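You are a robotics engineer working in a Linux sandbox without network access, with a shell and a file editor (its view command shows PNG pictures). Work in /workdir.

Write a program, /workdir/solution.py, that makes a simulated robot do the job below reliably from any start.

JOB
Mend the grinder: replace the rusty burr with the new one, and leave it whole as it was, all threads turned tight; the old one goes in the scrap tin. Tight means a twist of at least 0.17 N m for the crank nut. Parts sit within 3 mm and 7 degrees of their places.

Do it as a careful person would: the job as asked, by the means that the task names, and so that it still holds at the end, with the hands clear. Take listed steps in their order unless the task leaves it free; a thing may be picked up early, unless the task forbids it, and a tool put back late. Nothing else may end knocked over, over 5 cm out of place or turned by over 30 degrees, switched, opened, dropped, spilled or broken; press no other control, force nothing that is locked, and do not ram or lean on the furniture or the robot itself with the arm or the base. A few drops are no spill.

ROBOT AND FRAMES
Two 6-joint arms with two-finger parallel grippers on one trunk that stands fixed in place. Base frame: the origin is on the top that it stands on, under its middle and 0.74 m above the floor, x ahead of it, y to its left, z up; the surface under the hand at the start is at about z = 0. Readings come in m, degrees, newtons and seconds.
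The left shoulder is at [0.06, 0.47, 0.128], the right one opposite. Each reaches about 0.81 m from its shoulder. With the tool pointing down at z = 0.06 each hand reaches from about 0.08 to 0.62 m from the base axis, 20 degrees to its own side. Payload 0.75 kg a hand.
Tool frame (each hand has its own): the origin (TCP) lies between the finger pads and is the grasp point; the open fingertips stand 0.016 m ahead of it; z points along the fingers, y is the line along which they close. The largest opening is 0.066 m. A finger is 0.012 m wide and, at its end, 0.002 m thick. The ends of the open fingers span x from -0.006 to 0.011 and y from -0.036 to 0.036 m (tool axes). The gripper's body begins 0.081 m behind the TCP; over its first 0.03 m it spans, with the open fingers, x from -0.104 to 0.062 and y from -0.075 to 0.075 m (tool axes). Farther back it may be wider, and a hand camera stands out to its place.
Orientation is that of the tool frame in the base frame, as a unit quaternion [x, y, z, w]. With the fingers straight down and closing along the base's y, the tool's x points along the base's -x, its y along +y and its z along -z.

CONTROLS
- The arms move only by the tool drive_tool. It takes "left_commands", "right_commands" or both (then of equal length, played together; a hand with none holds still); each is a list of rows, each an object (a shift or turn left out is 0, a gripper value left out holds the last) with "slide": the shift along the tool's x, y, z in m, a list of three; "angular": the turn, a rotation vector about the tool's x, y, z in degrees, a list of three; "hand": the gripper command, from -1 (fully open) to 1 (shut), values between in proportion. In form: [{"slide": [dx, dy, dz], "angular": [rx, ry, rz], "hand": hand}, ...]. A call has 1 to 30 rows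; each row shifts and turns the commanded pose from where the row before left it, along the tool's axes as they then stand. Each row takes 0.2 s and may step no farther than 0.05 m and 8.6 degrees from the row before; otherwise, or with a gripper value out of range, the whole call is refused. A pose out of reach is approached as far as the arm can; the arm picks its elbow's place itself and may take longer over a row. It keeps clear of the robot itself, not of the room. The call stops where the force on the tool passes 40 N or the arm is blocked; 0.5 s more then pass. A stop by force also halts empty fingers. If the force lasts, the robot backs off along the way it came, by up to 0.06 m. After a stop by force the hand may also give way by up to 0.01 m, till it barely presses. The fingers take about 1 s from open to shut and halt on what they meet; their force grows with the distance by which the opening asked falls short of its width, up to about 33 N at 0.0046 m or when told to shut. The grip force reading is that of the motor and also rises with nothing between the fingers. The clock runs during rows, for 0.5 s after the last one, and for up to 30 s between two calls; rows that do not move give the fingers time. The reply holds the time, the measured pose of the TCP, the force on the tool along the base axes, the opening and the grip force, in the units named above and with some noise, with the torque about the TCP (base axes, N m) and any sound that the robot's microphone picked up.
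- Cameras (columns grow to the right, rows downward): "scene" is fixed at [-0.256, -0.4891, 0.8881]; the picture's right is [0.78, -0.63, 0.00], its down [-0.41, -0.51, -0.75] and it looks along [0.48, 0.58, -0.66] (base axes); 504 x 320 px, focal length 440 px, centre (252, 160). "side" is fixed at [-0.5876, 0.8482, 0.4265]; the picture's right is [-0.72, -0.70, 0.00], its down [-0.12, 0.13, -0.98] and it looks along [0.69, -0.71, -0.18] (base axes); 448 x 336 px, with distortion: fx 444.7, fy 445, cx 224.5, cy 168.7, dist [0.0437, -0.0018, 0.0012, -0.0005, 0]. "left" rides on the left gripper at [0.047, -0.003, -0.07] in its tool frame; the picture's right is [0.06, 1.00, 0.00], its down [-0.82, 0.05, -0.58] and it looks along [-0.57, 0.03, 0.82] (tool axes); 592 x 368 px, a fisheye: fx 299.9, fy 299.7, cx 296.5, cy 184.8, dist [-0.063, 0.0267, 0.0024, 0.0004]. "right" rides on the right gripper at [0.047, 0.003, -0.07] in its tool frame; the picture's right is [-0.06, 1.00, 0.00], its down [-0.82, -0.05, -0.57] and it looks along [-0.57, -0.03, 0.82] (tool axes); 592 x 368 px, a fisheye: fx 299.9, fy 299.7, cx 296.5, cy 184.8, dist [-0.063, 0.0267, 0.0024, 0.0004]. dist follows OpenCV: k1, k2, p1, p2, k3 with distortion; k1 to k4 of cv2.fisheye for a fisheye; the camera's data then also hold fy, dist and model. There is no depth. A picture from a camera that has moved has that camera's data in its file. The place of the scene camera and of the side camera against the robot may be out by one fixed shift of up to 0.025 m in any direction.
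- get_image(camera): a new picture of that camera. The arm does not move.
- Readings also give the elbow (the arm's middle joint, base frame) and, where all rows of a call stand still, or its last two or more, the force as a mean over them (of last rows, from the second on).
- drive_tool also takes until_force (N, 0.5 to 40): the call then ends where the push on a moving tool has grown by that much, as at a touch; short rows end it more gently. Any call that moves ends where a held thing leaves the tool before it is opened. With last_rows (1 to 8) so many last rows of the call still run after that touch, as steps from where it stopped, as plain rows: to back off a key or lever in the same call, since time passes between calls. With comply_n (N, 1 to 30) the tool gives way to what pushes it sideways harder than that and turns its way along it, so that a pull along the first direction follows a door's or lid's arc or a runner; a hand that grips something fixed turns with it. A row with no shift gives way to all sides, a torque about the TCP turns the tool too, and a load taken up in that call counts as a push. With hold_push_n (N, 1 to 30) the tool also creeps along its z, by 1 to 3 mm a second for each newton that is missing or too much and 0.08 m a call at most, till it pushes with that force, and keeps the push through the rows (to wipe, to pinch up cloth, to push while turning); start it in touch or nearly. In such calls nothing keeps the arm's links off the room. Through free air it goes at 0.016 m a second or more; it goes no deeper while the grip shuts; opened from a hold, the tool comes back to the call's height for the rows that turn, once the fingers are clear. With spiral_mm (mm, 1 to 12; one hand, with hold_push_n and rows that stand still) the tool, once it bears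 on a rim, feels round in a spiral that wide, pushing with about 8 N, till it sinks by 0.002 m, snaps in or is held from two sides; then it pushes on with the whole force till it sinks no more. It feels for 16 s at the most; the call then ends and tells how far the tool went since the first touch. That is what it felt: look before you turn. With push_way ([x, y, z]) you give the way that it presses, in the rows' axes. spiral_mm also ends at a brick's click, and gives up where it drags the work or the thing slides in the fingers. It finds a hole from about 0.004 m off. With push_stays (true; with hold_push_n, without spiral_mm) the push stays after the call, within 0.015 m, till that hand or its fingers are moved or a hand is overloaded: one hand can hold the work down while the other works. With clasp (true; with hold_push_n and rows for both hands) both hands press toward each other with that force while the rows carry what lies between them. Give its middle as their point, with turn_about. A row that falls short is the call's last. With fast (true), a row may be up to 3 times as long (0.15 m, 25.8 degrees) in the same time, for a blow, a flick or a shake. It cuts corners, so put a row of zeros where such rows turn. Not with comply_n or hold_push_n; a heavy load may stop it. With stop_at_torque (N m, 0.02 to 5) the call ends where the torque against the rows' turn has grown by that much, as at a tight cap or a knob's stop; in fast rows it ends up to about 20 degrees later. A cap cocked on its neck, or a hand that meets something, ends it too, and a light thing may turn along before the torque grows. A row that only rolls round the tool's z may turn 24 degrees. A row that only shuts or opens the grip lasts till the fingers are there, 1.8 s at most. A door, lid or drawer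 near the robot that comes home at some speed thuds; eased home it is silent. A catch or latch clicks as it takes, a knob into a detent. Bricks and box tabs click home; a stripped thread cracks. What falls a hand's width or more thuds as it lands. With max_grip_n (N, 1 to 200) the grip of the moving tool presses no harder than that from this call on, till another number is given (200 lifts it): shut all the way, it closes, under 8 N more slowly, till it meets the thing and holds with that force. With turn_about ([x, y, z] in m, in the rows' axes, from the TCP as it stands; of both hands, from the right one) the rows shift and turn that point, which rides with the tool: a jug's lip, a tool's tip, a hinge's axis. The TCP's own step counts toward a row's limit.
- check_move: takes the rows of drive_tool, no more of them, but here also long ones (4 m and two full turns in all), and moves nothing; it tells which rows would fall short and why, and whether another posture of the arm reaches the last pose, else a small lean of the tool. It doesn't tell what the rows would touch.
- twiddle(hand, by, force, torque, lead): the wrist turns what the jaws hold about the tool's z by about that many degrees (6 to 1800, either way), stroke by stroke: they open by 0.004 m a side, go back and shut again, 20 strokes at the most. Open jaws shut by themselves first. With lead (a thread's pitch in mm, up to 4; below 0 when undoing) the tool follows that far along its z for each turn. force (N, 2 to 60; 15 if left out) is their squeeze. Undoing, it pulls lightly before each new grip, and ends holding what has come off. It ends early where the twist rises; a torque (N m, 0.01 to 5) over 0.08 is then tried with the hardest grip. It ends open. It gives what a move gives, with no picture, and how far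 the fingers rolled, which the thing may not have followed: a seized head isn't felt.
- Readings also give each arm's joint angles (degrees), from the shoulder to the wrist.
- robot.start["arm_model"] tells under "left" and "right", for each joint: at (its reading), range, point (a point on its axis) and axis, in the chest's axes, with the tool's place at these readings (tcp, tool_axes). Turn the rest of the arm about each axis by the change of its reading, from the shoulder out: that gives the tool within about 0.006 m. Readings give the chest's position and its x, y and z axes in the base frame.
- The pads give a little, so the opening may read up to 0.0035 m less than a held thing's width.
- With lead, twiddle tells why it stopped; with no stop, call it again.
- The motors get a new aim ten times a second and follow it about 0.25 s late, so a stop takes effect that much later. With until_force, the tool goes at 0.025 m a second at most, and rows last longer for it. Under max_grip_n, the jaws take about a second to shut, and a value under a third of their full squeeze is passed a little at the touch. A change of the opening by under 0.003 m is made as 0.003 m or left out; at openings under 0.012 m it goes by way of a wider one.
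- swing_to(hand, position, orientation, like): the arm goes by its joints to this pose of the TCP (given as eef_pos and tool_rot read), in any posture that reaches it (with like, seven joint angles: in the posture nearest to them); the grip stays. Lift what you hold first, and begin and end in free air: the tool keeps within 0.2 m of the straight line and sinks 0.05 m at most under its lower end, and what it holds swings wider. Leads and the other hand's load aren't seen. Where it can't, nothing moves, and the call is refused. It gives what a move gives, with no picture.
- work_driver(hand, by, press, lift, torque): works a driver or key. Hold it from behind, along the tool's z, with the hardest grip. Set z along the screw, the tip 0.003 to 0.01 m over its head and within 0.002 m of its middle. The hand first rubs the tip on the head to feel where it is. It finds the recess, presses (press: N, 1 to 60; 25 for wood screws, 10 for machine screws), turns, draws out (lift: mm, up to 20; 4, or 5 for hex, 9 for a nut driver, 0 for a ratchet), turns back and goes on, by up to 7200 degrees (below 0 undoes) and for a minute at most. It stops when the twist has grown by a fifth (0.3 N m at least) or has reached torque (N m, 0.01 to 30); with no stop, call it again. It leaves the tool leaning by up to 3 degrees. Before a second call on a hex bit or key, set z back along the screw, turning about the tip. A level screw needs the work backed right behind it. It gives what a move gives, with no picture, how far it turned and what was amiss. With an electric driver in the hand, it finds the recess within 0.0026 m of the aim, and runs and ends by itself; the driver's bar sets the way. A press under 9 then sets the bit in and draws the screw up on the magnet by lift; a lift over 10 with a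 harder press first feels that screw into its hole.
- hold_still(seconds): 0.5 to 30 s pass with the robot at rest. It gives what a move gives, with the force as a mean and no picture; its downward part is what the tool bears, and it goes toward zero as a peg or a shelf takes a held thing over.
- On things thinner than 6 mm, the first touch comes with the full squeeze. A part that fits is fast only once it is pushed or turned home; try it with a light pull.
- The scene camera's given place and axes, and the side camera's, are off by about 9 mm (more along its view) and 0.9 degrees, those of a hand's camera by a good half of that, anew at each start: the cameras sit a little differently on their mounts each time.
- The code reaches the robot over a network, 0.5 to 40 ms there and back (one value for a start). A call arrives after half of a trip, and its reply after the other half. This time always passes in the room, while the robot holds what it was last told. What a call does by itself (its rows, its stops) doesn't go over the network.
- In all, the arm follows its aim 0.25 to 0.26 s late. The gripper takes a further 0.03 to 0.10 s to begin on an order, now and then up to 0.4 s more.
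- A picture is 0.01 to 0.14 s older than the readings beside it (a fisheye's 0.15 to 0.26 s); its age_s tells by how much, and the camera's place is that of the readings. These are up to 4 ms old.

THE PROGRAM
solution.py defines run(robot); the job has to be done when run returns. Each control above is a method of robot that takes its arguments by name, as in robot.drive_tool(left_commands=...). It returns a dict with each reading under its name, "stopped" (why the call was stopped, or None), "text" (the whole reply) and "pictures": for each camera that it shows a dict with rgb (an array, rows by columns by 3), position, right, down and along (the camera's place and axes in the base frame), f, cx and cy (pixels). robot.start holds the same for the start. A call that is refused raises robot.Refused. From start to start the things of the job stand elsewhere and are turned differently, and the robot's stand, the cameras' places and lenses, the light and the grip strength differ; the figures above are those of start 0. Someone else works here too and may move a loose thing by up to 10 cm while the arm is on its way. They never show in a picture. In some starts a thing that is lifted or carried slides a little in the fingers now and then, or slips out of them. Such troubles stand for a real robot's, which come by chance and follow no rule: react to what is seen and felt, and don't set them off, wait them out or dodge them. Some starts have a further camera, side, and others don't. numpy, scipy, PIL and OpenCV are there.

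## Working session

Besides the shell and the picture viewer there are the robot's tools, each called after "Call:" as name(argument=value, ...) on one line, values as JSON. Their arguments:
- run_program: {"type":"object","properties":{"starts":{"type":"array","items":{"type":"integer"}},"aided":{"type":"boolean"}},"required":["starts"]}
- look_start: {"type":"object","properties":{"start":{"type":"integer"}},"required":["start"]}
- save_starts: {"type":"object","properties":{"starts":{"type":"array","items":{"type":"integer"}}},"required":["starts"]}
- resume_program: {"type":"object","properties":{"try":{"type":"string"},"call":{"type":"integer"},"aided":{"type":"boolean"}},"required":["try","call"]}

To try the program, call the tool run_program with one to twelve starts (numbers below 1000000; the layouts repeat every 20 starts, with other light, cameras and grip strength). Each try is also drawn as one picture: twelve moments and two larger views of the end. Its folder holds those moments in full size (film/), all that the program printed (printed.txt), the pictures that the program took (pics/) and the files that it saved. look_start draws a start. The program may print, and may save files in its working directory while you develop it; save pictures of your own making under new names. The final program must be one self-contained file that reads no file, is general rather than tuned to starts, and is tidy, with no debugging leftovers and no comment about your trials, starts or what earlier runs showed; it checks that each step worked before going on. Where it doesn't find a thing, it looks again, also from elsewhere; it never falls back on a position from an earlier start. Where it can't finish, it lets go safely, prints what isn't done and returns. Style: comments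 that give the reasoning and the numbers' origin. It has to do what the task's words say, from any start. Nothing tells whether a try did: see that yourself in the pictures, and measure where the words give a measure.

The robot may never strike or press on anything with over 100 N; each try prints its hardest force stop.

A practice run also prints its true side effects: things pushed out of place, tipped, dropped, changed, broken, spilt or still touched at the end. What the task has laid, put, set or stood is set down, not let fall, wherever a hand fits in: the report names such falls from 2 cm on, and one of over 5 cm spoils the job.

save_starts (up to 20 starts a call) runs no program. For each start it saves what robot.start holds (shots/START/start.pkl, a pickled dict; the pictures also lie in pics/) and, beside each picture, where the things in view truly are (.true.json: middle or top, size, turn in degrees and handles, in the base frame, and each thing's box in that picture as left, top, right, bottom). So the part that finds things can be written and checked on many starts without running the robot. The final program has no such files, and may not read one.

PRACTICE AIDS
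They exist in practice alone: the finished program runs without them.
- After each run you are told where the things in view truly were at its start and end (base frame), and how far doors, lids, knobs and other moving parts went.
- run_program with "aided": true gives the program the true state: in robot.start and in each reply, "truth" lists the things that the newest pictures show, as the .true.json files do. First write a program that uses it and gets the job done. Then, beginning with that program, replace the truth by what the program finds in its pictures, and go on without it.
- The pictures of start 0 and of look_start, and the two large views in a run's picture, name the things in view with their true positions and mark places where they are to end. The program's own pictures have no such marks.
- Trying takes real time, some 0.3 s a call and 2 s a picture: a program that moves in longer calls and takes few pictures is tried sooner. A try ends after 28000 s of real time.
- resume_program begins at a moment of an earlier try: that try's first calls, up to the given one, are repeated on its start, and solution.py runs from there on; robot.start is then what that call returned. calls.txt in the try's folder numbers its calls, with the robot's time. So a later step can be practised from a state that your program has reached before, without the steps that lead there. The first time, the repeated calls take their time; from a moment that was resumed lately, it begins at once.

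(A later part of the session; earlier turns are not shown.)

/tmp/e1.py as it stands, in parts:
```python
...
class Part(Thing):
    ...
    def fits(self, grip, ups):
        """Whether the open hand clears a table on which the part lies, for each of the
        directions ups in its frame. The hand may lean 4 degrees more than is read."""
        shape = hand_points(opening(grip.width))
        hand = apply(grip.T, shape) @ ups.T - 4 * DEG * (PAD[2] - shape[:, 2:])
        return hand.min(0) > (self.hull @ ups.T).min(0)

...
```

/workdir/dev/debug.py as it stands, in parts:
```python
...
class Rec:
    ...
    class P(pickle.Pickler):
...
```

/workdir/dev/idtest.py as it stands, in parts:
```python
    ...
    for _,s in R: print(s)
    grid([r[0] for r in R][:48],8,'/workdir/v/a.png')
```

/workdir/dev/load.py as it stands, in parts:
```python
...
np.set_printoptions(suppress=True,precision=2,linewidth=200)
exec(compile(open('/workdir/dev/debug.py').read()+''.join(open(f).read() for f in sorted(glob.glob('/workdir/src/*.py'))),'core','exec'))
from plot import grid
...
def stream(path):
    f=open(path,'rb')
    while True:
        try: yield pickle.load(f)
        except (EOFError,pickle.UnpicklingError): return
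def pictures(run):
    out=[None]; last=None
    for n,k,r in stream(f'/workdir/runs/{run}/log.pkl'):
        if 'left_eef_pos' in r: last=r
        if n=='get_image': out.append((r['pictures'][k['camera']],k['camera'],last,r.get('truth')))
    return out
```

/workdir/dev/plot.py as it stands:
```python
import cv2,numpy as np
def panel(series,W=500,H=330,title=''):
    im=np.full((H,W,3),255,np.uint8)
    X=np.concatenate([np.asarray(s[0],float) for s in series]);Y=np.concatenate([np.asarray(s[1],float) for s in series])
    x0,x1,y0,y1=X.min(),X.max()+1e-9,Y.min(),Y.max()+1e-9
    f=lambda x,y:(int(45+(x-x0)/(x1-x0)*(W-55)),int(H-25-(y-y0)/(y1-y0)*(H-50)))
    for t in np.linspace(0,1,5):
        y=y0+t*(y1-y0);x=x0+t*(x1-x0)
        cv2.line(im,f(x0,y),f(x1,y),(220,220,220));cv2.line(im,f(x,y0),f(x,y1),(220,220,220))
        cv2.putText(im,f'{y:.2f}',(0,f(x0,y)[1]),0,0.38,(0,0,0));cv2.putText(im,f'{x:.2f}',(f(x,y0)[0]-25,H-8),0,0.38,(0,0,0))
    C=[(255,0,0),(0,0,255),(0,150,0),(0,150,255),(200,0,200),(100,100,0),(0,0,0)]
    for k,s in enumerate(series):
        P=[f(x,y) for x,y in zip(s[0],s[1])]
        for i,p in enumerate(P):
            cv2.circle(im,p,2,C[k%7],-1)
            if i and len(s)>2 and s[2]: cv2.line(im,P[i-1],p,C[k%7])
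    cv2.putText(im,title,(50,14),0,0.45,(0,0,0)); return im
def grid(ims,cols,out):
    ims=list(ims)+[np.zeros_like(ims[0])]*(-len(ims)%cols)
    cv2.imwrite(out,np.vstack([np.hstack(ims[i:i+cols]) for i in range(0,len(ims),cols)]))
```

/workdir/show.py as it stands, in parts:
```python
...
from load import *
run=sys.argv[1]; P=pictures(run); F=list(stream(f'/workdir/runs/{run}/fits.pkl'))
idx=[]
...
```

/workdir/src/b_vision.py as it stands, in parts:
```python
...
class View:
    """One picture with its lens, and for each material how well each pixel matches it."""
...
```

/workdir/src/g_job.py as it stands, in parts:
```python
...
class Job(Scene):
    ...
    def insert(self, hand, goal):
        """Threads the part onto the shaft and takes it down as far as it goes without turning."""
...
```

```bash
cd /workdir; for s in 6 10 18 19; do echo "== $s"; grep -n -E "new burr|SETBACK|STOPPED|blob" runs/024_start$s/out.txt | cut -c1-230 | head -40; done
```

```text
== 6
3:[2 p0 2s] ===== find the grinder, the new burr and the tin
14:[33 p10 56s]     blob [ 0.16 -0.18  0.01] 0.71 79 0
15:[33 p10 56s]     blob [ 0.08 -0.15  0.01] 0.14 14 0
17:[33 p10 56s]     blob [ 0.14 -0.15  0.01] 0.82 49 0
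19:[33 p10 56s]     blob [ 0.14 -0.16  0.01] 0.86 54 0
21:[33 p10 56s]     blob [ 0.15 -0.16  0.01] 0.94 102 0
22:[33 p10 56s]     blob [ 0.2  -0.24  0.01] 0.99 103 0
26:[33 p10 56s]     blob [ 0.16 -0.15  0.01] 0.83 62 0
28:[33 p10 56s]     blob [ 0.14 -0.17  0.01] 0.88 102 0
30:[33 p10 56s]     known new burr 0.0 0
31:[33 p10 56s]     blob [ 0.47 -0.11  0.01] 0.64 37 94
32:[33 p10 56s]     blob [ 0.55 -0.1   0.01] 0.77 44 102
33:[33 p10 56s]     known new burr 0.0 0
34:[33 p10 56s]     blob [0.45 0.35 0.01] 0.45 22 91
35:[33 p10 56s]     blob [0.68 0.7  0.01] 0.0 0 145
36:[33 p10 56s]     blob [ 0.64 -0.18  0.01] 0.76 22 87
37:[33 p10 56s]     known new burr 0.0 0
38:[33 p10 56s]     blob [0.57 0.28 0.01] 0.62 16 173
39:[33 p10 56s]     blob [0.17 0.37 0.01] 0.91 51 0
40:[33 p10 56s]     blob [0.67 0.25 0.01] 0.55 16 90
41:[33 p10 56s]     known new burr 0.0 0
42:[33 p10 56s]     blob [0.68 0.21 0.01] 0.9 36 90
43:[33 p10 56s]     blob [0.6  0.35 0.01] 0.38 8 90
44:[33 p10 56s]     blob [0.17 0.37 0.01] 0.75 53 0
45:[33 p10 56s]     blob [0.61 0.15 0.01] 0.53 18 87
46:[33 p10 56s]     known new burr 0.0 0
47:[33 p10 56s]     blob [0.17 0.38 0.01] 0.75 38 0
48:[33 p10 56s]     blob [ 0.59 -0.04  0.01] 0.63 33 85
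49:[33 p10 56s]     blob [0.37 0.1  0.01] 0.52 26 90
50:[33 p10 56s]     blob [-0.02  0.59  0.01] 0.55 18 90
51:[33 p10 56s]     known new burr 0.0 0
52:[33 p10 56s]     blob [0.16 0.38 0.01] 0.82 40 0
53:[33 p10 56s]     blob [0.59 0.02 0.01] 0.4 23 90
54:[33 p10 56s]     blob [-0.09  0.55  0.01] 0.38 11 180
55:[33 p10 56s]     known new burr 0.0 0
56:[33 p10 56s]     blob [0.62 0.36 0.01] 0.73 24 90
57:[33 p10 56s]     blob [0.36 0.1  0.01] 0.48 26 180
58:[33 p10 56s]     blob [0.58 0.52 0.01] 0.64 27 90
59:[33 p10 56s]     known new burr 0.0 0
60:[33 p10 56s]     blob [0.16 0.37 0.01] 0.65 31 3
== 10
3:[2 p0 2s] ===== find the grinder, the new burr and the tin
14:[33 p10 58s]     blob [ 0.35 -0.19  0.01] 0.77 97 0
17:[33 p10 58s]     blob [ 0.35 -0.19  0.01] 0.67 77 0
19:[33 p10 58s]     blob [ 0.35 -0.19  0.01] 0.77 105 0
21:[33 p10 58s]     blob [ 0.32 -0.2   0.01] 0.74 65 0
23:[33 p10 58s]     blob [ 0.36 -0.17  0.01] 0.73 66 0
25:[33 p10 58s]     blob [ 0.34 -0.21  0.01] 0.48 25 0
27:[33 p10 58s]     blob [ 0.33 -0.21  0.01] 0.56 30 0
29:[33 p10 58s]     known new burr 0.0 0
30:[33 p10 58s]     blob [0.54 0.1  0.01] 0.53 25 180
31:[33 p10 58s]     blob [0.25 0.15 0.01] 0.74 20 180
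32:[33 p10 58s]     blob [0.54 0.21 0.01] 0.5 25 90
33:[33 p10 58s]     known new burr 0.0 0
34:[33 p10 58s]     blob [-0.08  0.54  0.01] 0.44 14 157
35:[33 p10 58s]     blob [0.54 0.1  0.01] 0.47 27 180
36:[33 p10 58s]     known new burr 0.0 0
37:[33 p10 58s]     blob [0.55 0.1  0.01] 0.55 21 90
38:[33 p10 58s]     known new burr 0.0 0
39:[33 p10 58s]     blob [0.25 0.16 0.01] 0.71 17 0
40:[33 p10 58s]     blob [ 0.75 -0.53  0.01] 0.0 0 145
41:[33 p10 58s]     blob [ 0.54 -0.06  0.01] 0.55 33 83
42:[33 p10 58s]     known new burr 0.0 0
43:[33 p10 58s]     blob [-0.15 -0.41  0.01] 0.95 39 90
44:[33 p10 58s]     blob [-0.15 -0.63  0.01] 0.0 0 145
45:[33 p10 58s]     blob [-0.01  0.02  0.01] 0.61 19 180
46:[33 p10 58s]     known new burr 0.0 0
47:[33 p10 58s]     blob [0.53 0.32 0.01] 0.56 27 94
48:[33 p10 58s]     blob [0.75 0.02 0.01] 0.69 31 99
49:[33 p10 58s]     blob [0.23 0.15 0.01] 0.88 77 0
50:[33 p10 58s]     blob [ 0.75 -0.03  0.01] 0.53 25 90
51:[33 p10 58s]     known new burr 0.0 0
52:[33 p10 58s]     blob [0.52 0.1  0.01] 0.53 24 180
53:[33 p10 58s]     blob [0.23 0.15 0.01] 0.74 57 0
54:[33 p10 58s]     blob [ 0.75 -0.01  0.01] 0.5 21 105
55:[33 p10 58s]     known new burr 0.0 0
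56:[33 p10 58s]     blob [0.53 0.1  0.01] 0.61 28 96
57:[33 p10 58s]     blob [0.52 0.19 0.01] 0.47 20 85
58:[33 p10 58s]     blob [0.23 0.15 0.01] 0.84 62 0
59:[33 p10 58s]   note new burr at [228.8 151.2   9.4] yaw 131.8 tilt 0.0 | truth@33 [238. 152.  11.] yaw -48.0 tilt 0
63:[37 p11 82s]     known new burr 0.0 0
== 18
3:[2 p0 2s] ===== find the grinder, the new burr and the tin
14:[33 p10 51s]     blob [ 0.35 -0.21  0.01] 0.86 96 0
16:[33 p10 51s]     blob [ 0.29 -0.2   0.01] 0.2 9 0
18:[33 p10 51s]     blob [ 0.35 -0.2   0.01] 0.83 86 0
19:[33 p10 51s]     blob [ 0.3  -0.27  0.01] 0.84 85 0
21:[33 p10 51s]     blob [ 0.34 -0.21  0.01] 0.73 67 0
25:[33 p10 51s]     blob [ 0.36 -0.19  0.01] 0.82 79 0
27:[33 p10 51s]     blob [ 0.35 -0.2   0.01] 0.67 101 0
29:[33 p10 51s]     known new burr 0.0 0
30:[33 p10 51s]     blob [ 0.6  -0.29  0.01] 0.38 15 90
31:[33 p10 51s]     blob [0.68 0.2  0.01] 0.47 23 90
32:[33 p10 51s]     blob [ 0.5  -0.09  0.01] 0.62 23 90
33:[33 p10 51s]     known new burr 0.0 0
34:[33 p10 51s]     blob [0.69 0.19 0.01] 0.59 22 90
35:[33 p10 51s]     blob [ 0.67 -0.05  0.01] 0.4 14 90
36:[33 p10 51s]     blob [0.67 0.29 0.01] 0.57 27 90
37:[33 p10 51s]     known new burr 0.0 0
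38:[33 p10 51s]     blob [0.75 0.25 0.01] 0.95 39 95
39:[33 p10 51s]     blob [ 0.75 -0.05  0.01] 0.64 27 74
40:[33 p10 51s]     blob [0.69 0.38 0.01] 0.67 32 90
41:[33 p10 51s]     blob [0.67 0.18 0.01] 0.59 27 100
42:[33 p10 51s]     known new burr 0.0 0
43:[33 p10 51s]     blob [0.75 0.17 0.01] 0.92 37 90
44:[33 p10 51s]     blob [0.7  0.32 0.01] 0.45 15 180
45:[33 p10 51s]     blob [0.68 0.12 0.01] 0.72 13 90
46:[33 p10 51s]     blob [0.66 0.21 0.01] 0.72 33 88
47:[33 p10 51s]     known new burr 0.0 0
48:[33 p10 51s]     blob [0.1  0.27 0.01] 0.85 57 0
49:[33 p10 51s]     blob [0.75 0.34 0.01] 0.55 16 180
50:[33 p10 51s]     blob [-0.03  0.66  0.01] 0.71 15 90
51:[33 p10 51s]     known new burr 0.0 0
52:[33 p10 51s]     blob [0.09 0.27 0.01] 0.87 53 0
53:[33 p10 51s]     blob [0.68 0.56 0.01] 0.5 14 90
54:[33 p10 51s]     blob [0.43 0.14 0.01] 0.74 56 104
55:[33 p10 51s]     known new burr 0.0 0
56:[33 p10 51s]     blob [0.1  0.26 0.01] 0.63 38 0
57:[33 p10 51s]     blob [0.43 0.13 0.01] 0.53 30 180
58:[33 p10 51s]     blob [0.75 0.18 0.01] 0.41 13 94
59:[33 p10 51s]     blob [0.75 0.58 0.01] 0.83 35 116
60:[33 p10 51s]     known new burr 0.0 0
== 19
3:[2 p0 2s] ===== find the grinder, the new burr and the tin
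16:[33 p10 57s]     blob [ 0.27 -0.28  0.01] 0.9 127 0
17:[33 p10 57s]     blob [ 0.29 -0.37  0.01] 0.25 32 0
19:[33 p10 57s]     blob [ 0.27 -0.29  0.01] 0.84 98 0
20:[33 p10 57s]     blob [ 0.29 -0.37  0.01] 0.24 24 0
22:[33 p10 57s]     blob [ 0.27 -0.3   0.01] 0.72 76 0
23:[33 p10 57s]     blob [ 0.26 -0.21  0.01] 0.97 74 1
25:[33 p10 57s]     blob [ 0.28 -0.29  0.01] 0.89 55 0
26:[33 p10 57s]     blob [ 0.26 -0.21  0.01] 0.76 42 0
28:[33 p10 57s]     blob [ 0.22 -0.26  0.01] 0.85 23 0
30:[33 p10 57s]     blob [ 0.26 -0.28  0.01] 0.92 82 0
31:[33 p10 57s]     blob [ 0.29 -0.36  0.01] 0.93 80 1
33:[33 p10 57s]     known new burr 0.0 0
34:[33 p10 57s]     blob [0.67 0.35 0.01] 0.42 13 170
35:[33 p10 57s]     blob [0.44 0.16 0.01] 0.5 27 155
36:[33 p10 57s]     known new burr 0.0 0
37:[33 p10 57s]     blob [-0.08  0.53  0.01] 0.45 13 180
38:[33 p10 57s]     blob [0.35 0.17 0.01] 0.66 44 0
39:[33 p10 57s]     blob [0.67 0.17 0.01] 0.6 26 92
40:[33 p10 57s]     blob [-0.04  0.58  0.01] 0.62 26 90
41:[33 p10 57s]     known new burr 0.0 0
42:[33 p10 57s]     blob [ 0.75 -0.14  0.01] 0.67 28 89
43:[33 p10 57s]     blob [0.7  0.35 0.01] 0.44 14 90
44:[33 p10 57s]     known new burr 0.0 0
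45:[33 p10 57s]     blob [0.75 0.16 0.01] 0.78 31 97
46:[33 p10 57s]     blob [ 0.49 -0.05  0.01] 0.52 32 90
47:[33 p10 57s]     known new burr 0.0 0
48:[33 p10 57s]     blob [-0.15 -0.37  0.01] 0.74 17 90
49:[33 p10 57s]     blob [-0.15 -0.62  0.01] 0.24 8 90
50:[33 p10 57s]     known new burr 0.0 0
51:[33 p10 57s]     blob [0.75 0.23 0.01] 0.59 17 90
52:[33 p10 57s]     blob [0.75 0.4  0.01] 0.0 0 135
53:[33 p10 57s]     blob [0.67 0.21 0.01] 0.49 20 90
54:[33 p10 57s]     blob [0.35 0.16 0.01] 0.89 66 0
55:[33 p10 57s]     known new burr 0.0 0
56:[33 p10 57s]     blob [ 0.75 -0.24  0.01] 0.66 27 90
57:[33 p10 57s]     blob [0.35 0.16 0.01] 0.74 50 0
58:[33 p10 57s]     known new burr 0.0 0
59:[33 p10 57s]     blob [0.64 0.18 0.01] 0.77 36 97
60:[33 p10 57s]     blob [ 0.75 -0.02  0.01] 0.65 26 90
```

```bash
cd /workdir; for s in 6 10 18 19; do echo "== $s"; grep -n -E "note new burr|SETBACK|STOPPED|plan|known new|=====" runs/024_start$s/out.txt | grep -v "known new burr 0.0" | cut -c1-230 | head -40; done; for s in 8 16; do echo "== $s"; grep -n -E "note|SETBACK|STOPPED|plan|stopped|=====|weigh|mounted|sound" runs/024_start$s/out.txt | cut -c1-230 ; done
```

```text
== 6
3:[2 p0 2s] ===== find the grinder, the new burr and the tin
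63:[33 p10 56s]   note new burr at [169.9 368.4   9.6] yaw 94.2 tilt 0.0 | truth@33 [165. 362.  11.] yaw -88.0 tilt 0
64:[33 p10 56s] ===== take the crank nut off
66:[33 p10 56s] plan crank nut table left 3.0 turn -75 lean 0 table 0
97:[117 p16 232s] ===== take the crank off
99:[117 p16 232s] plan crank table left 3.22 turn -90 lean 12 table 0
113:[147 p22 275s] ===== take the hopper off
115:[147 p22 275s] plan hopper table left 3.22 turn -90 lean 12 table 0
121:[151 p23 285s]   note new burr at [348.7 101.6  23.9] yaw 21.4 tilt 90.0 | truth@151 [165. 362.  11.] yaw -88.0 tilt 0
131:[180 p28 332s] ===== put the rusty burr in the tin
137:[184 p29 340s] plan rusty burr tin right 1.0 turn 90 lean 12 tin 0
148:[208 p34 379s] ===== seat the new burr
150:[208 p34 379s] STOPPED neither hand can move the new burr from where it lies
== 10
3:[2 p0 2s] ===== find the grinder, the new burr and the tin
59:[33 p10 58s]   note new burr at [228.8 151.2   9.4] yaw 131.8 tilt 0.0 | truth@33 [238. 152.  11.] yaw -48.0 tilt 0
60:[33 p10 58s] ===== take the crank nut off
62:[33 p10 58s] plan crank nut table right 3.39 turn 75 lean 0 table 0
67:[37 p11 82s]   note new burr at [-81.7 621.1  17. ] yaw 108.0 tilt 15.3 | truth@37 [238. 152.  11.] yaw -48.0 tilt 0
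95:[109 p16 236s] ===== take the crank off
97:[109 p16 236s] plan crank table right 3.23 turn 90 lean 12 table 0
102:[112 p17 242s]   note new burr at [386.4 441.7  25.1] yaw -152.1 tilt 90.0 | truth@112 [238. 152.  11.] yaw -48.0 tilt 0
112:[138 p22 279s] ===== take the hopper off
114:[138 p22 279s] plan hopper table right 3.41 turn 90 lean 12 table 0
128:[167 p28 324s] ===== put the rusty burr in the tin
132:[170 p29 328s] plan rusty burr tin right 0.96 turn 90 lean 12 tin 0
143:[195 p34 366s] ===== seat the new burr
145:[195 p34 366s] plan new burr seat left 10.64 turn 120 lean 90 table 90
151:[203 p36 383s]   note new burr at [529.8 334.5  27.4] yaw 55.0 tilt 91.1 | truth@203 [238. 152.  11.] yaw -48.0 tilt 0
152:[203 p36 383s] SETBACK the new burr does not lie as it did
153:[206 p36 387s] STOPPED neither hand can move the new burr from where it lies
== 18
3:[2 p0 2s] ===== find the grinder, the new burr and the tin
65:[33 p10 51s]   note new burr at [ 97.9 261.3   8.6] yaw 165.2 tilt 0.0 | truth@33 [ 99. 261.  11.] yaw -13.0 tilt 0
66:[33 p10 51s] ===== take the crank nut off
68:[33 p10 51s] plan crank nut table left 3.0 turn -60 lean 0 table 0
69:[37 p11 74s]     known new burr 0.83 35
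70:[37 p11 74s]   note new burr at [ 98.4 261.9   9.9] yaw 167.0 tilt 0.0 | truth@37 [ 99. 261.  11.] yaw -13.0 tilt 0
98:[110 p16 230s] ===== take the crank off
100:[110 p16 230s] plan crank table left 3.24 turn -90 lean 12 table 0
105:[113 p17 238s]   note new burr at [443.5 230.2  26. ] yaw 94.2 tilt 90.0 | truth@113 [ 99. 261.  11.] yaw -13.0 tilt 0
115:[137 p22 271s] ===== take the hopper off
117:[137 p22 271s] plan hopper table left 3.24 turn -90 lean 12 table 0
121:[140 p23 276s]   note new burr at [612.9  17.3  29.2] yaw -156.1 tilt 95.6 | truth@140 [ 99. 261.  11.] yaw -13.0 tilt 0
131:[166 p28 313s] ===== put the rusty burr in the tin
135:[170 p29 324s] plan rusty burr tin left 3.24 turn -90 lean 12 table 0
140:[174 p30 336s]   note new burr at [487.7 -82.3  26.9] yaw 55.7 tilt 81.6 | truth@174 [ 99. 261.  11.] yaw -13.0 tilt 0
152:[204 p36 388s] plan rusty burr tin right 0.65 turn 60 lean 15 tin 0
165:[230 p41 423s] ===== seat the new burr
167:[230 p41 423s] STOPPED neither hand can move the new burr from where it lies
== 19
3:[2 p0 2s] ===== find the grinder, the new burr and the tin
63:[33 p10 57s]   note new burr at [344.2 164.8   8.7] yaw 50.5 tilt 0.0 | truth@33 [339. 164.  11.] yaw 231.0 tilt 0
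64:[33 p10 57s] ===== take the crank nut off
66:[33 p10 57s] plan crank nut table left 3.49 turn -75 lean 0 table 0
67:[36 p11 76s]     known new burr 0.78 68
71:[36 p11 76s]   note new burr at [343.  164.1   8.8] yaw 49.8 tilt 0.0 | truth@36 [339. 164.  11.] yaw 231.0 tilt 0
99:[114 p16 245s] ===== take the crank off
101:[114 p16 245s] plan crank table left 3.25 turn -90 lean 12 table 0
102:[117 p17 249s]     known new burr 0.81 56
103:[117 p17 249s]   note new burr at [345.1 163.2  10. ] yaw 49.2 tilt 0.0 | truth@117 [339. 164.  11.] yaw 231.0 tilt 0
113:[145 p22 288s] ===== take the hopper off
115:[145 p22 288s] plan hopper table left 3.48 turn -90 lean 12 table 0
121:[148 p23 293s]   note new burr at [420.6 171.8  25.9] yaw 61.5 tilt 87.5 | truth@148 [339. 164.  11.] yaw 231.0 tilt 0
131:[177 p28 337s] ===== put the rusty burr in the tin
135:[181 p29 345s] plan rusty burr tin right 1.05 turn 90 lean 12 tin 0
146:[208 p34 387s] ===== seat the new burr
148:[208 p34 387s] plan new burr seat left 6.14 turn 0 lean 45 table 0
150:[219 p37 407s]     known new burr 0.1 21
153:[219 p37 407s]   note new burr at [342.1 166.5   8. ] yaw 139.0 tilt 0.0 | truth@219 [339. 164.  11.] yaw 231.0 tilt 0
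154:[219 p37 407s] SETBACK the new burr does not lie as it did
155:[222 p37 412s] plan new burr seat left 0.76 turn 105 lean 12 seat 0
156:[227 p38 423s]     known new burr 0.71 127
160:[227 p38 423s]   note new burr at [342.2 165.    8.5] yaw 51.4 tilt 0.0 | truth@227 [339. 164.  11.] yaw 231.0 tilt 0
161:[227 p38 423s] SETBACK the new burr does not lie as it did
162:[230 p38 428s] plan new burr seat left 1.02 turn -90 lean 12 seat 0
163:[234 p39 435s]     known new burr 0.71 129
168:[234 p39 435s]   note new burr at [341.6 164.4   9.6] yaw 49.9 tilt 0.0 | truth@234 [339. 164.  11.] yaw 231.0 tilt 0
169:[237 p40 440s]     known new burr 0.63 166
174:[237 p40 440s]   note new burr at [341.4 164.8   9.9] yaw 50.4 tilt 0.0 | truth@237 [339. 164.  11.] yaw 231.0 tilt 0
197:[274 p43 507s] ===== put the hopper back
199:[274 p43 507s] plan hopper seat left 0.41 turn -90 lean 12 seat 0
233:[335 p48 573s] ===== put the crank back
235:[335 p48 573s] plan crank seat left 0.17 turn -90 lean 12 seat 0
243:[356 p51 597s] SETBACK the crank slipped out of the fingers
250:[362 p52 604s] plan crank seat left 5.53 turn 0 lean 30 table 0
269:[397 p59 670s] plan crank seat left 1.48 turn -90 lean 12 seat 0
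302:[446 p64 748s] ===== screw the crank nut tight
304:[446 p64 748s] plan crank nut seat left 0.5 turn -60 lean 0 seat 0
== 8
3:[2 p0 2s] ===== find the grinder, the new burr and the tin
31:[33 p10 52s]   note scrap tin at [ 185.5 -215.2   10.2] yaw 112.0 tilt 0.0 | truth@33 [ 186. -209.   13.] yaw 23.0 tilt 0
69:[33 p10 52s]   note new burr at [279.7 256.6   9.9] yaw 13.2 tilt 0.0 | truth@33 [279. 257.  11.] yaw 193.0 tilt 0
70:[33 p10 52s] ===== take the crank nut off
72:[33 p10 52s] plan crank nut table left 3.0 turn -60 lean 0 table 0
74:[37 p11 78s]   note new burr at [282.2 258.3   7.8] yaw 11.7 tilt 0.0 | truth@37 [279. 257.  11.] yaw 193.0 tilt 0
97:[96 p13 206s]   stopped: stopped in row 2 (left hand): the held thing left the tool; the commanded pose is now the measured one
98:[98 p13 208s] SETBACK the crank nut slipped out of the fingers
100:[105 p14 222s]   mounted crank nut [-0.2  -0.16  6.17 -0.76 -1.02  0.  ] 0.84 at [294.9  99.3 194.2] yaw -0.3 tilt 1.3 | truth@105 [295. 100. 194.] yaw 238.0 tilt 0
101:[105 p14 222s] plan crank nut table left 3.4 turn -45 lean 0 table 0
103:[108 p15 228s]   note new burr at [282.2 256.7   7.9] yaw 10.7 tilt 0.0 | truth@108 [279. 257.  11.] yaw 193.0 tilt 0
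110:[125 p17 247s]   stopped: stopped in row 6 (left hand): the held thing left the tool; the commanded pose is now the measured one
111:[126 p17 248s] SETBACK the left arm stopped in row 6 (left hand): the held thing left the tool; the commanded pose is now the measured one
113:[132 p18 259s]   mounted crank nut [-0.2  -0.21  5.95 -0.69 -1.15  0.  ] 0.82 at [294.9  99.3 194. ] yaw -0.3 tilt 1.3 | truth@132 [295. 100. 195.] yaw 240.0 tilt 0
114:[132 p18 259s] plan crank nut table left 3.81 turn -75 lean 0 table 0
116:[135 p19 265s]   note new burr at [282.3 256.9   8. ] yaw 10.1 tilt 0.0 | truth@135 [279. 257.  11.] yaw 193.0 tilt 0
123:[152 p21 284s]   stopped: stopped in row 3 (left hand): the torque grew by the amount asked; the commanded pose is now the measured one
129:[165 p22 300s]   weigh crank nut [ 0.52  0.12  0.16 -0.02  2.8  -0.07] 0.99 69
130:[169 p23 309s]   weigh crank nut [ 0.28 -0.05  0.56  0.15  0.83 -0.04] 0.93 64
133:[178 p24 320s]   note crank nut at [111.  137.5   2.8] yaw -6.2 tilt 0.0 | truth@178 [111. 138.   7.] yaw 205.0 tilt 0
134:[178 p24 320s] ===== take the crank off
136:[178 p24 320s] plan crank table left 3.23 turn -90 lean 12 table 0
143:[194 p28 342s]   weigh crank [-0.07 -0.67  0.3   0.03  0.97 -0.89] 0.96 229
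144:[197 p29 349s]   weigh crank [-0.15  0.01  0.28  0.02 -0.08 -0.03] 0.97 232
147:[205 p30 360s]   note crank at [208.2 -61.2  21. ] yaw 76.2 tilt 0.0 | truth@205 [209. -60.  20.] yaw 76.0 tilt 0
148:[205 p30 360s] ===== take the hopper off
150:[205 p30 360s] plan hopper table left 3.24 turn -90 lean 12 table 0
154:[208 p31 368s]   note new burr at [278.5 255.6   9.3] yaw 11.7 tilt 0.0 | truth@208 [279. 257.  11.] yaw 193.0 tilt 0
159:[223 p34 390s]   weigh hopper [-0.08 -0.73  0.06 -0.19 -0.55 -0.04] 0.79 236
160:[227 p35 400s]   weigh hopper [ 0.1   0.02  0.18  0.11 -0.36 -0.2 ] 0.84 248
163:[236 p36 411s]   note hopper at [331.8 439.3  28.1] yaw 83.4 tilt 0.0 | truth@236 [332. 442.  31.] yaw 84.0 tilt 0
164:[236 p36 411s] ===== put the rusty burr in the tin
167:[240 p37 419s]   note scrap tin at [ 182.8 -209.8   16.7] yaw 112.4 tilt 0.0 | truth@240 [ 186. -209.   13.] yaw 23.0 tilt 0
168:[240 p37 419s] plan rusty burr tin left 3.24 turn -90 lean 12 table 0
174:[244 p38 431s]   note new burr at [-16.6  38.1  26.4] yaw 95.6 tilt 90.2 | truth@244 [279. 257.  11.] yaw 193.0 tilt 0
178:[247 p39 439s]   note new burr at [277.2 254.4   8. ] yaw 8.1 tilt 0.0 | truth@247 [279. 257.  11.] yaw 193.0 tilt 0
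183:[261 p42 461s]   weigh rusty burr [-0.02  0.3  -0.22 -0.13  1.67 -0.26] 0.79 241
184:[264 p43 469s]   weigh rusty burr [ 0.02  0.13  0.05  0.13 -0.23 -0.06] 0.8 247
187:[274 p44 480s]   note rusty burr at [129.4 238.    8.7] yaw 47.0 tilt 0.0 | truth@274 [131. 239.  11.] yaw 47.0 tilt 0
189:[278 p45 490s]   note scrap tin at [ 182.5 -209.5   16.9] yaw 112.5 tilt 0.0 | truth@278 [ 186. -209.   13.] yaw 23.0 tilt 0
190:[278 p45 490s] plan rusty burr tin left 3.0 turn -120 lean 0 table 0
196:[286 p47 514s]   note rusty burr at [129.9 238.5   8.4] yaw 47.1 tilt 0.0 | truth@286 [131. 239.  11.] yaw 47.0 tilt 0
198:[289 p48 517s]   note rusty burr at [130.5 239.3  10.2] yaw 47.0 tilt 0.0 | truth@289 [131. 239.  11.] yaw 47.0 tilt 0
200:[297 p49 525s]   weigh rusty burr [ 0.63  0.28  0.27 -0.18 -1.08 -0.7 ] 0.77 230
201:[300 p50 531s]   weigh rusty burr [-0.04 -0.09 -0.08 -0.04  0.22  0.2 ] 0.79 236
204:[309 p51 545s]   note rusty burr at [150.5  40.4  10.5] yaw 132.1 tilt 0.0 | truth@309 [151.  41.  11.] yaw 132.0 tilt 0
206:[313 p52 555s]   note scrap tin at [ 183.1 -209.6   16.8] yaw 112.5 tilt 0.0 | truth@313 [ 186. -209.   13.] yaw 23.0 tilt 0
207:[313 p52 555s] plan rusty burr tin right 0.76 turn -105 lean 0 tin 0
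209:[317 p53 562s]   note rusty burr at [151.   39.3  11.1] yaw 131.5 tilt 0.0 | truth@317 [151.  41.  11.] yaw 132.0 tilt 0
215:[320 p54 564s]   note rusty burr at [79.2 60.8 10.6] yaw 132.2 tilt 0.0 | truth@320 [79. 62. 11.] yaw 132.0 tilt 0
216:[320 p54 564s] SETBACK the rusty burr does not lie as it did
218:[326 p55 576s]   note scrap tin at [ 184.2 -210.6   14.2] yaw 112.7 tilt 0.0 | truth@326 [ 186. -209.   13.] yaw 23.0 tilt 0
219:[326 p55 576s] plan rusty burr tin left 4.73 turn 90 lean 45 tin 0
221:[332 p56 594s]   note rusty burr at [80.1 61.1  9.2] yaw 132.6 tilt 0.0 | truth@332 [79. 62. 11.] yaw 132.0 tilt 0
223:[335 p57 596s]   note rusty burr at [80.6 62.1 10.4] yaw 132.8 tilt 0.0 | truth@335 [79. 62. 11.] yaw 132.0 tilt 0
225:[343 p58 604s]   weigh rusty burr [-0.79 -0.85 -0.24 -0.41  0.89  0.14] 0.89 259
226:[348 p59 622s]   weigh rusty burr [ 0.09 -0.06 -0.09  0.07 -0.07  0.17] 0.9 263
228:[348 p59 622s]   note scrap tin at [ 182.  -210.7   15.3] yaw 113.3 tilt 0.0 | truth@348 [ 186. -209.   13.] yaw 23.0 tilt 0
231:[356 p60 633s]   note rusty burr at [ 183.9 -215.8   17.5] yaw 149.4 tilt 0.0 | truth@356 [ 184. -214.   15.] yaw 150.0 tilt 0
232:[356 p60 633s] ===== seat the new burr
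234:[356 p60 633s] plan new burr seat left 0.21 turn -90 lean 12 seat 0
239:[361 p61 642s]   note new burr at [279.3 256.6   8.9] yaw 12.4 tilt 0.0 | truth@361 [279. 257.  11.] yaw 193.0 tilt 0
244:[364 p62 646s]   note new burr at [279.2 257.1   9.7] yaw 12.3 tilt 0.0 | truth@364 [279. 257.  11.] yaw 193.0 tilt 0
246:[372 p63 655s]   weigh new burr [-0.09 -0.05 -0.37 -0.43 -0.94 -0.57] 0.6 173
248:[377 p64 670s]   weigh new burr [ 0.04 -0.03 -0.33  0.02 -0.42  0.63] 0.69 182
261:[396 p65 688s]   mounted new burr [ 0.16 -0.47  0.55  0.13  0.01  0.76] 0.75 at [295.3  99.2 108.6] yaw 0.5 tilt 0.1 | truth@396 [295.  99. 108.] yaw 181.0 tilt 0
262:[396 p65 688s] ===== put the hopper back
264:[396 p65 688s] plan hopper seat left 0.16 turn -90 lean 12 seat 0
266:[400 p66 695s]   note hopper at [332.3 440.3  28.6] yaw 83.5 tilt 0.0 | truth@400 [332. 442.  31.] yaw 84.0 tilt 0
268:[403 p67 697s]   note hopper at [331.3 440.7  29.4] yaw 83.6 tilt 0.0 | truth@403 [332. 442.  31.] yaw 84.0 tilt 0
270:[411 p68 706s]   weigh hopper [ 0.02  0.12 -0.41  0.14 -0.46 -0.18] 0.84 247
271:[417 p69 721s]   weigh hopper [ 0.76 -0.02  4.31  0.09  0.47  0.58] 0.81 258
292:[446 p70 752s]   mounted hopper [-0.02 -1.35 -0.73 -0.67  0.12 -0.06] 0.95 at [295.2  98.8 137.3] yaw -0.3 tilt 0.7 | truth@446 [295. 100. 138.] yaw 0.0 tilt 0
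293:[446 p70 752s] ===== put the crank back
295:[446 p70 752s] plan crank seat left 0.25 turn -90 lean 12 seat 0
297:[450 p71 760s]   note crank at [208.  -61.7  19.5] yaw 75.8 tilt 0.0 | truth@450 [209. -60.  20.] yaw 76.0 tilt 0
299:[453 p72 762s]   note crank at [208.8 -61.2  19.9] yaw 75.7 tilt 0.0 | truth@453 [209. -60.  20.] yaw 76.0 tilt 0
301:[465 p73 774s]   weigh crank [-0.63  1.29  0.01  1.01  0.08  0.58] 0.94 236
303:[471 p74 786s]   weigh crank [ 0.11 -0.03 -0.3  -0.02  0.4  -0.  ] 0.98 247
321:[497 p75 818s]   mounted crank [-0.33  0.13  0.74  4.06 -0.14  0.3 ] 0.93 at [294.8  56.2 186.7] yaw 0.0 tilt 4.1 | truth@497 [295.  57. 187.] yaw 0.0 tilt 4
322:[497 p75 818s] ===== screw the crank nut tight
324:[497 p75 818s] plan crank nut seat left 0.0 turn -75 lean 0 seat 0
326:[501 p76 824s]   note crank nut at [110.4 136.8   3.9] yaw -6.2 tilt 0.0 | truth@501 [111. 138.   7.] yaw 205.0 tilt 0
328:[504 p77 827s]   note crank nut at [111.  137.    2.9] yaw -6.2 tilt 0.0 | truth@504 [111. 138.   7.] yaw 205.0 tilt 0
330:[511 p77 834s]   stopped: stopped in row 1 (left hand): the force on the tool passed its limit at 41 N (the readings are from after the 
331:[511 p77 834s] SETBACK the fingers did not close on the crank nut
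332:[514 p77 838s] plan crank nut seat left 0.4 turn -60 lean 0 seat 0
334:[518 p78 842s]   note crank nut at [108.  135.9   2.3] yaw -6.2 tilt 0.0 | truth@518 [108. 138.   7.] yaw 204.0 tilt 0
336:[521 p79 845s]   note crank nut at [108.2 136.5   3.6] yaw -6.2 tilt 0.0 | truth@521 [108. 138.   7.] yaw 204.0 tilt 0
338:[532 p80 856s]   not weighed
340:[536 p81 866s] SETBACK the crank nut is not to be made out in the fingers
341:[541 p82 870s]   not weighed
343:[544 p83 873s] SETBACK the crank nut is not to be made out in the fingers
344:[547 p84 876s]   not weighed
347:[562 p86 898s]   note crank nut at [281.7 272.3   2.8] yaw 21.5 tilt 0.0 | truth@562 [282. 273.   7.] yaw 230.0 tilt 0
348:[562 p86 898s] plan crank nut seat left 1.21 turn -45 lean 0 seat 0
350:[566 p87 902s]   note crank nut at [282.4 272.5   3.4] yaw 21.5 tilt 0.0 | truth@566 [282. 273.   7.] yaw 230.0 tilt 0
352:[569 p88 905s]   note crank nut at [281.5 272.8   4.2] yaw 21.5 tilt 0.0 | truth@569 [282. 273.   7.] yaw 230.0 tilt 0
354:[582 p89 917s]   weigh crank nut [ 0.05 -1.42 -0.9   0.07  2.68  0.86] 0.93 64
356:[586 p90 926s]   weigh crank nut [ 0.21 -0.1  -0.27 -0.03  0.54  0.07] 0.99 69
382:[653 p90 1083s]   stopped: stopped in row 14 (left hand): the torque grew by the amount asked; the commanded pose is now the measured one
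387:[676 p91 1108s]   mounted crank nut [-0.53 -0.21  0.26  0.77  0.61  0.  ] 0.88 at [294.7  99.1 188.3] yaw -0.3 tilt 1.0 | truth@676 [295. 100. 189.] yaw 192.0 tilt 0
== 16
3:[2 p0 2s] ===== find the grinder, the new burr and the tin
28:[33 p10 56s]   note scrap tin at [ 255.1 -220.7   11. ] yaw 69.6 tilt 0.0 | truth@33 [ 238. -222.   13.] yaw -21.0 tilt 0
60:[33 p10 56s]   note new burr at [ 69.1 246.4   9.2] yaw 100.1 tilt 0.0 | truth@33 [ 63. 240.  11.] yaw -77.0 tilt 0
61:[33 p10 56s] ===== take the crank nut off
63:[33 p10 56s] plan crank nut table left 3.15 turn -60 lean 0 table 0
102:[150 p13 296s]   stopped: stopped in row 3 (left hand): the torque grew by the amount asked; the commanded pose is now the measured one
107:[161 p13 311s]   stopped: stopped in row 8 (left hand): the held thing left the tool; the commanded pose is now the measured one
108:[162 p13 312s] SETBACK the left arm stopped in row 8 (left hand): the held thing left the tool; the commanded pose is now the measured one
110:[168 p14 322s]   mounted crank nut [-0.32 -0.1   6.02  1.82 -0.02  0.  ] 0.91 at [299.6  49.2 194. ] yaw -1.0 tilt 1.8 | truth@168 [295.  50. 194.] yaw 38.0 tilt 0
111:[168 p14 322s] plan crank nut table left 3.62 turn -45 lean 0 table 0
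125:[191 p18 353s]   weigh crank nut [ 0.46 -0.04 -1.41  0.01  2.44  0.03] 0.94 74
126:[195 p19 363s]   weigh crank nut [ 0.01 -0.07  0.03  0.05  0.22  0.02] 0.9 71
129:[204 p20 374s]   note crank nut at [352.2 218.1   4.1] yaw 4.3 tilt 0.0 | truth@204 [345. 219.   7.] yaw 42.0 tilt 0
130:[204 p20 374s] ===== take the crank off
132:[204 p20 374s] plan crank table left 3.23 turn -90 lean 12 table 0
137:[207 p21 379s]   note new burr at [-16.5  37.1  26.2] yaw 102.2 tilt 90.1 | truth@207 [ 63. 240.  11.] yaw -77.0 tilt 0
142:[220 p24 396s]   weigh crank [ 0.21  0.05 -0.04 -0.03  0.54  0.17] 0.96 262
143:[223 p25 403s]   weigh crank [ 0.16 -0.01 -0.42  0.26  0.   -0.04] 0.95 260
146:[231 p26 413s]   note crank at [129.4  59.2  19.2] yaw 9.8 tilt 0.0 | truth@231 [125.  57.  20.] yaw 11.0 tilt 0
147:[231 p26 413s] ===== take the hopper off
149:[231 p26 413s] plan hopper table left 3.29 turn -90 lean 12 table 0
153:[234 p27 418s]   note new burr at [ 68.3 241.9   5.7] yaw 102.1 tilt 0.0 | truth@234 [ 63. 240.  11.] yaw -77.0 tilt 0
158:[249 p30 439s]   weigh hopper [ 0.07 -0.33 -0.08 -0.32 -0.68  0.06] 0.86 256
159:[253 p31 448s]   weigh hopper [ 0.02  0.01  0.01  0.03 -0.05  0.03] 0.86 257
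162:[261 p32 458s]   note hopper at [291.1 337.5  30.2] yaw 61.5 tilt 0.0 | truth@261 [283. 339.  31.] yaw 62.0 tilt 0
163:[261 p32 458s] ===== put the rusty burr in the tin
166:[265 p33 466s]   note scrap tin at [ 237.7 -222.8   18.7] yaw 68.5 tilt 0.0 | truth@265 [ 238. -222.   13.] yaw -21.0 tilt 0
167:[265 p33 466s] plan rusty burr tin right 1.93 turn 75 lean 24 tin 0
171:[280 p36 488s]   weigh rusty burr [-1.23 -0.09 -0.18 -0.11 -2.66  0.62] 0.77 229
172:[284 p37 497s]   weigh rusty burr [-0.15  0.1  -0.18  0.85  0.54 -0.02] 0.81 240
174:[284 p37 497s]   note scrap tin at [ 240.3 -220.5   16.1] yaw 68.3 tilt 0.0 | truth@284 [ 238. -222.   13.] yaw -21.0 tilt 0
180:[292 p38 507s]   note rusty burr at [ 238.4 -223.2   14.8] yaw -31.4 tilt 0.0 | truth@292 [ 234. -224.   15.] yaw -30.0 tilt 0
181:[292 p38 507s] ===== seat the new burr
183:[292 p38 507s] plan new burr seat left 0.32 turn 90 lean 12 seat 0
185:[298 p39 523s]   note new burr at [ 69.3 241.9   8.4] yaw 102.1 tilt 0.0 | truth@298 [ 63. 240.  11.] yaw -77.0 tilt 0
191:[301 p40 526s]   note new burr at [ 71.1 242.8   9.6] yaw 102.7 tilt 0.0 | truth@301 [ 63. 240.  11.] yaw -77.0 tilt 0
193:[309 p41 537s]   weigh new burr [ 0.2  -1.33 -1.14 -0.26  2.09  1.  ] 0.7 226
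195:[314 p42 553s]   weigh new burr [ 0.4   0.1   0.06 -0.13 -1.14 -0.71] 0.65 193
207:[331 p43 570s]   mounted new burr [-0.34  0.11  0.14  0.06  0.42  0.83] 0.79 at [299.5  49.9 108.1] yaw 179.8 tilt 0.3 | truth@331 [295.  50. 108.] yaw 0.0 tilt 0
208:[331 p43 570s] ===== put the hopper back
210:[331 p43 570s] plan hopper seat left 0.22 turn -90 lean 12 seat 0
212:[335 p44 575s]   note hopper at [291.6 338.4  30.4] yaw 61.5 tilt 0.0 | truth@335 [283. 339.  31.] yaw 62.0 tilt 0
214:[338 p45 578s]   note hopper at [290.9 339.   30.7] yaw 61.6 tilt 0.0 | truth@338 [283. 339.  31.] yaw 62.0 tilt 0
216:[347 p46 587s]   weigh hopper [ 0.11 -0.03 -0.03 -0.01 -0.48  0.08] 0.87 261
217:[353 p47 601s]   weigh hopper [0.01 0.   0.01 0.02 0.02 0.16] 0.81 243
241:[386 p49 634s]   mounted hopper [ 0.18 -1.24 -1.2  -0.65 -0.08  0.45] 0.92 at [300.   49.1 136.8] yaw -0.6 tilt 0.7 | truth@386 [295.  50. 138.] yaw 1.0 tilt 0
242:[386 p49 634s] ===== put the crank back
244:[386 p49 634s] plan crank seat left 0.16 turn -90 lean 12 seat 0
246:[390 p50 641s]   note crank at [130.6  58.7  17.9] yaw 10.1 tilt 0.0 | truth@390 [125.  57.  20.] yaw 11.0 tilt 0
248:[393 p51 644s]   note crank at [130.6  59.4  18.9] yaw 10.2 tilt 0.0 | truth@393 [125.  57.  20.] yaw 11.0 tilt 0
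250:[402 p52 652s]   weigh crank [-0.23 -0.53  0.04 -0.05 -0.03 -0.64] 0.96 266
252:[406 p53 662s]   weigh crank [-0.08  0.07  0.16 -0.16  0.28  0.07] 0.96 265
278:[435 p54 701s]   mounted crank [-0.15  0.22  0.86  4.19  0.35  0.12] 0.97 at [299.2   6.4 186.7] yaw -0.9 tilt 4.2 | truth@435 [295.   7. 187.] yaw 0.0 tilt 4
279:[435 p54 701s] ===== screw the crank nut tight
281:[435 p54 701s] plan crank nut seat left 0.15 turn -45 lean 0 seat 0
283:[439 p55 708s]   note crank nut at [352.2 217.4   4.4] yaw 4.3 tilt 0.0 | truth@439 [345. 219.   7.] yaw 42.0 tilt 0
285:[442 p56 711s]   note crank nut at [352.6 217.8   4. ] yaw 4.3 tilt 0.0 | truth@442 [345. 219.   7.] yaw 42.0 tilt 0
287:[452 p57 720s]   weigh crank nut [ 0.76 -4.05 -2.33  0.06  2.88  2.44] 0.9 71
289:[456 p58 730s]   weigh crank nut [ 0.17 -0.06 -0.22  0.16  0.36 -0.04] 0.89 70
314:[512 p58 868s]   stopped: stopped in row 12 (left hand): the torque grew by the amount asked; the commanded pose is now the measured one
319:[529 p59 886s]   mounted crank nut [-0.06 -0.1   0.37  1.79  0.67  0.  ] 0.86 at [299.9  49.2 188.4] yaw -1.0 tilt 1.9 | truth@529 [295.  50. 189.] yaw 18.0 tilt 0
```

```bash
cd /workdir; cat > dev/zoom.py <<'EOF'
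"""zoom.py run pics name [half]: crops round the best fit of a thing"""
import sys; sys.path.insert(0,'/workdir/dev')
from load import *
ims=[]
name=sys.argv[2]; S=400
for spec in sys.argv[1].split('+'):
    run,idx=spec.split(':'); P=pictures(run); F=list(stream(f'/workdir/runs/{run}/fits.pkl'))
    for i in map(int,idx.split(',')):
        fs=[f for f in F if f['pic']==i and f['name']==name and len(f['px'])]
        if not fs: print('none',i); continue
        f=max(fs,key=lambda f:f['count']*(1.5-0.5/max(f['share'],.01))); v=View(P[i][0])
        lo,hi=f['px'].min(0),f['px'].max(0); px=(lo+hi)/2; half=(hi-lo).max()*0.75+4; s=S/2/half
        M=np.array([[-s,0,S/2+s*px[0]],[0,-s,S/2+s*px[1]]])
        im=cv2.warpAffine(np.ascontiguousarray(P[i][0]['rgb'][:,:,::-1]),M,(S,S),flags=cv2.INTER_CUBIC)
        for u,g in zip(f['px'],f['good']): cv2.circle(im,tuple(np.round((M@np.r_[u,1])*8).astype(int)),10,(255,255,0) if g else (255,0,255),-1,cv2.LINE_AA,3)
        cv2.putText(im,f"{run[4:]} {i} {f['share']:.2f}/{f['count']}",(3,14),0,0.5,(0,255,255),1); ims.append(im)
grid(ims,4,'/workdir/v/a.png')
EOF
python3 dev/zoom.py 024_start8:76,77,80,89,90,14+024_start16:56,57 "crank nut"
```

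```text
(no output)
```

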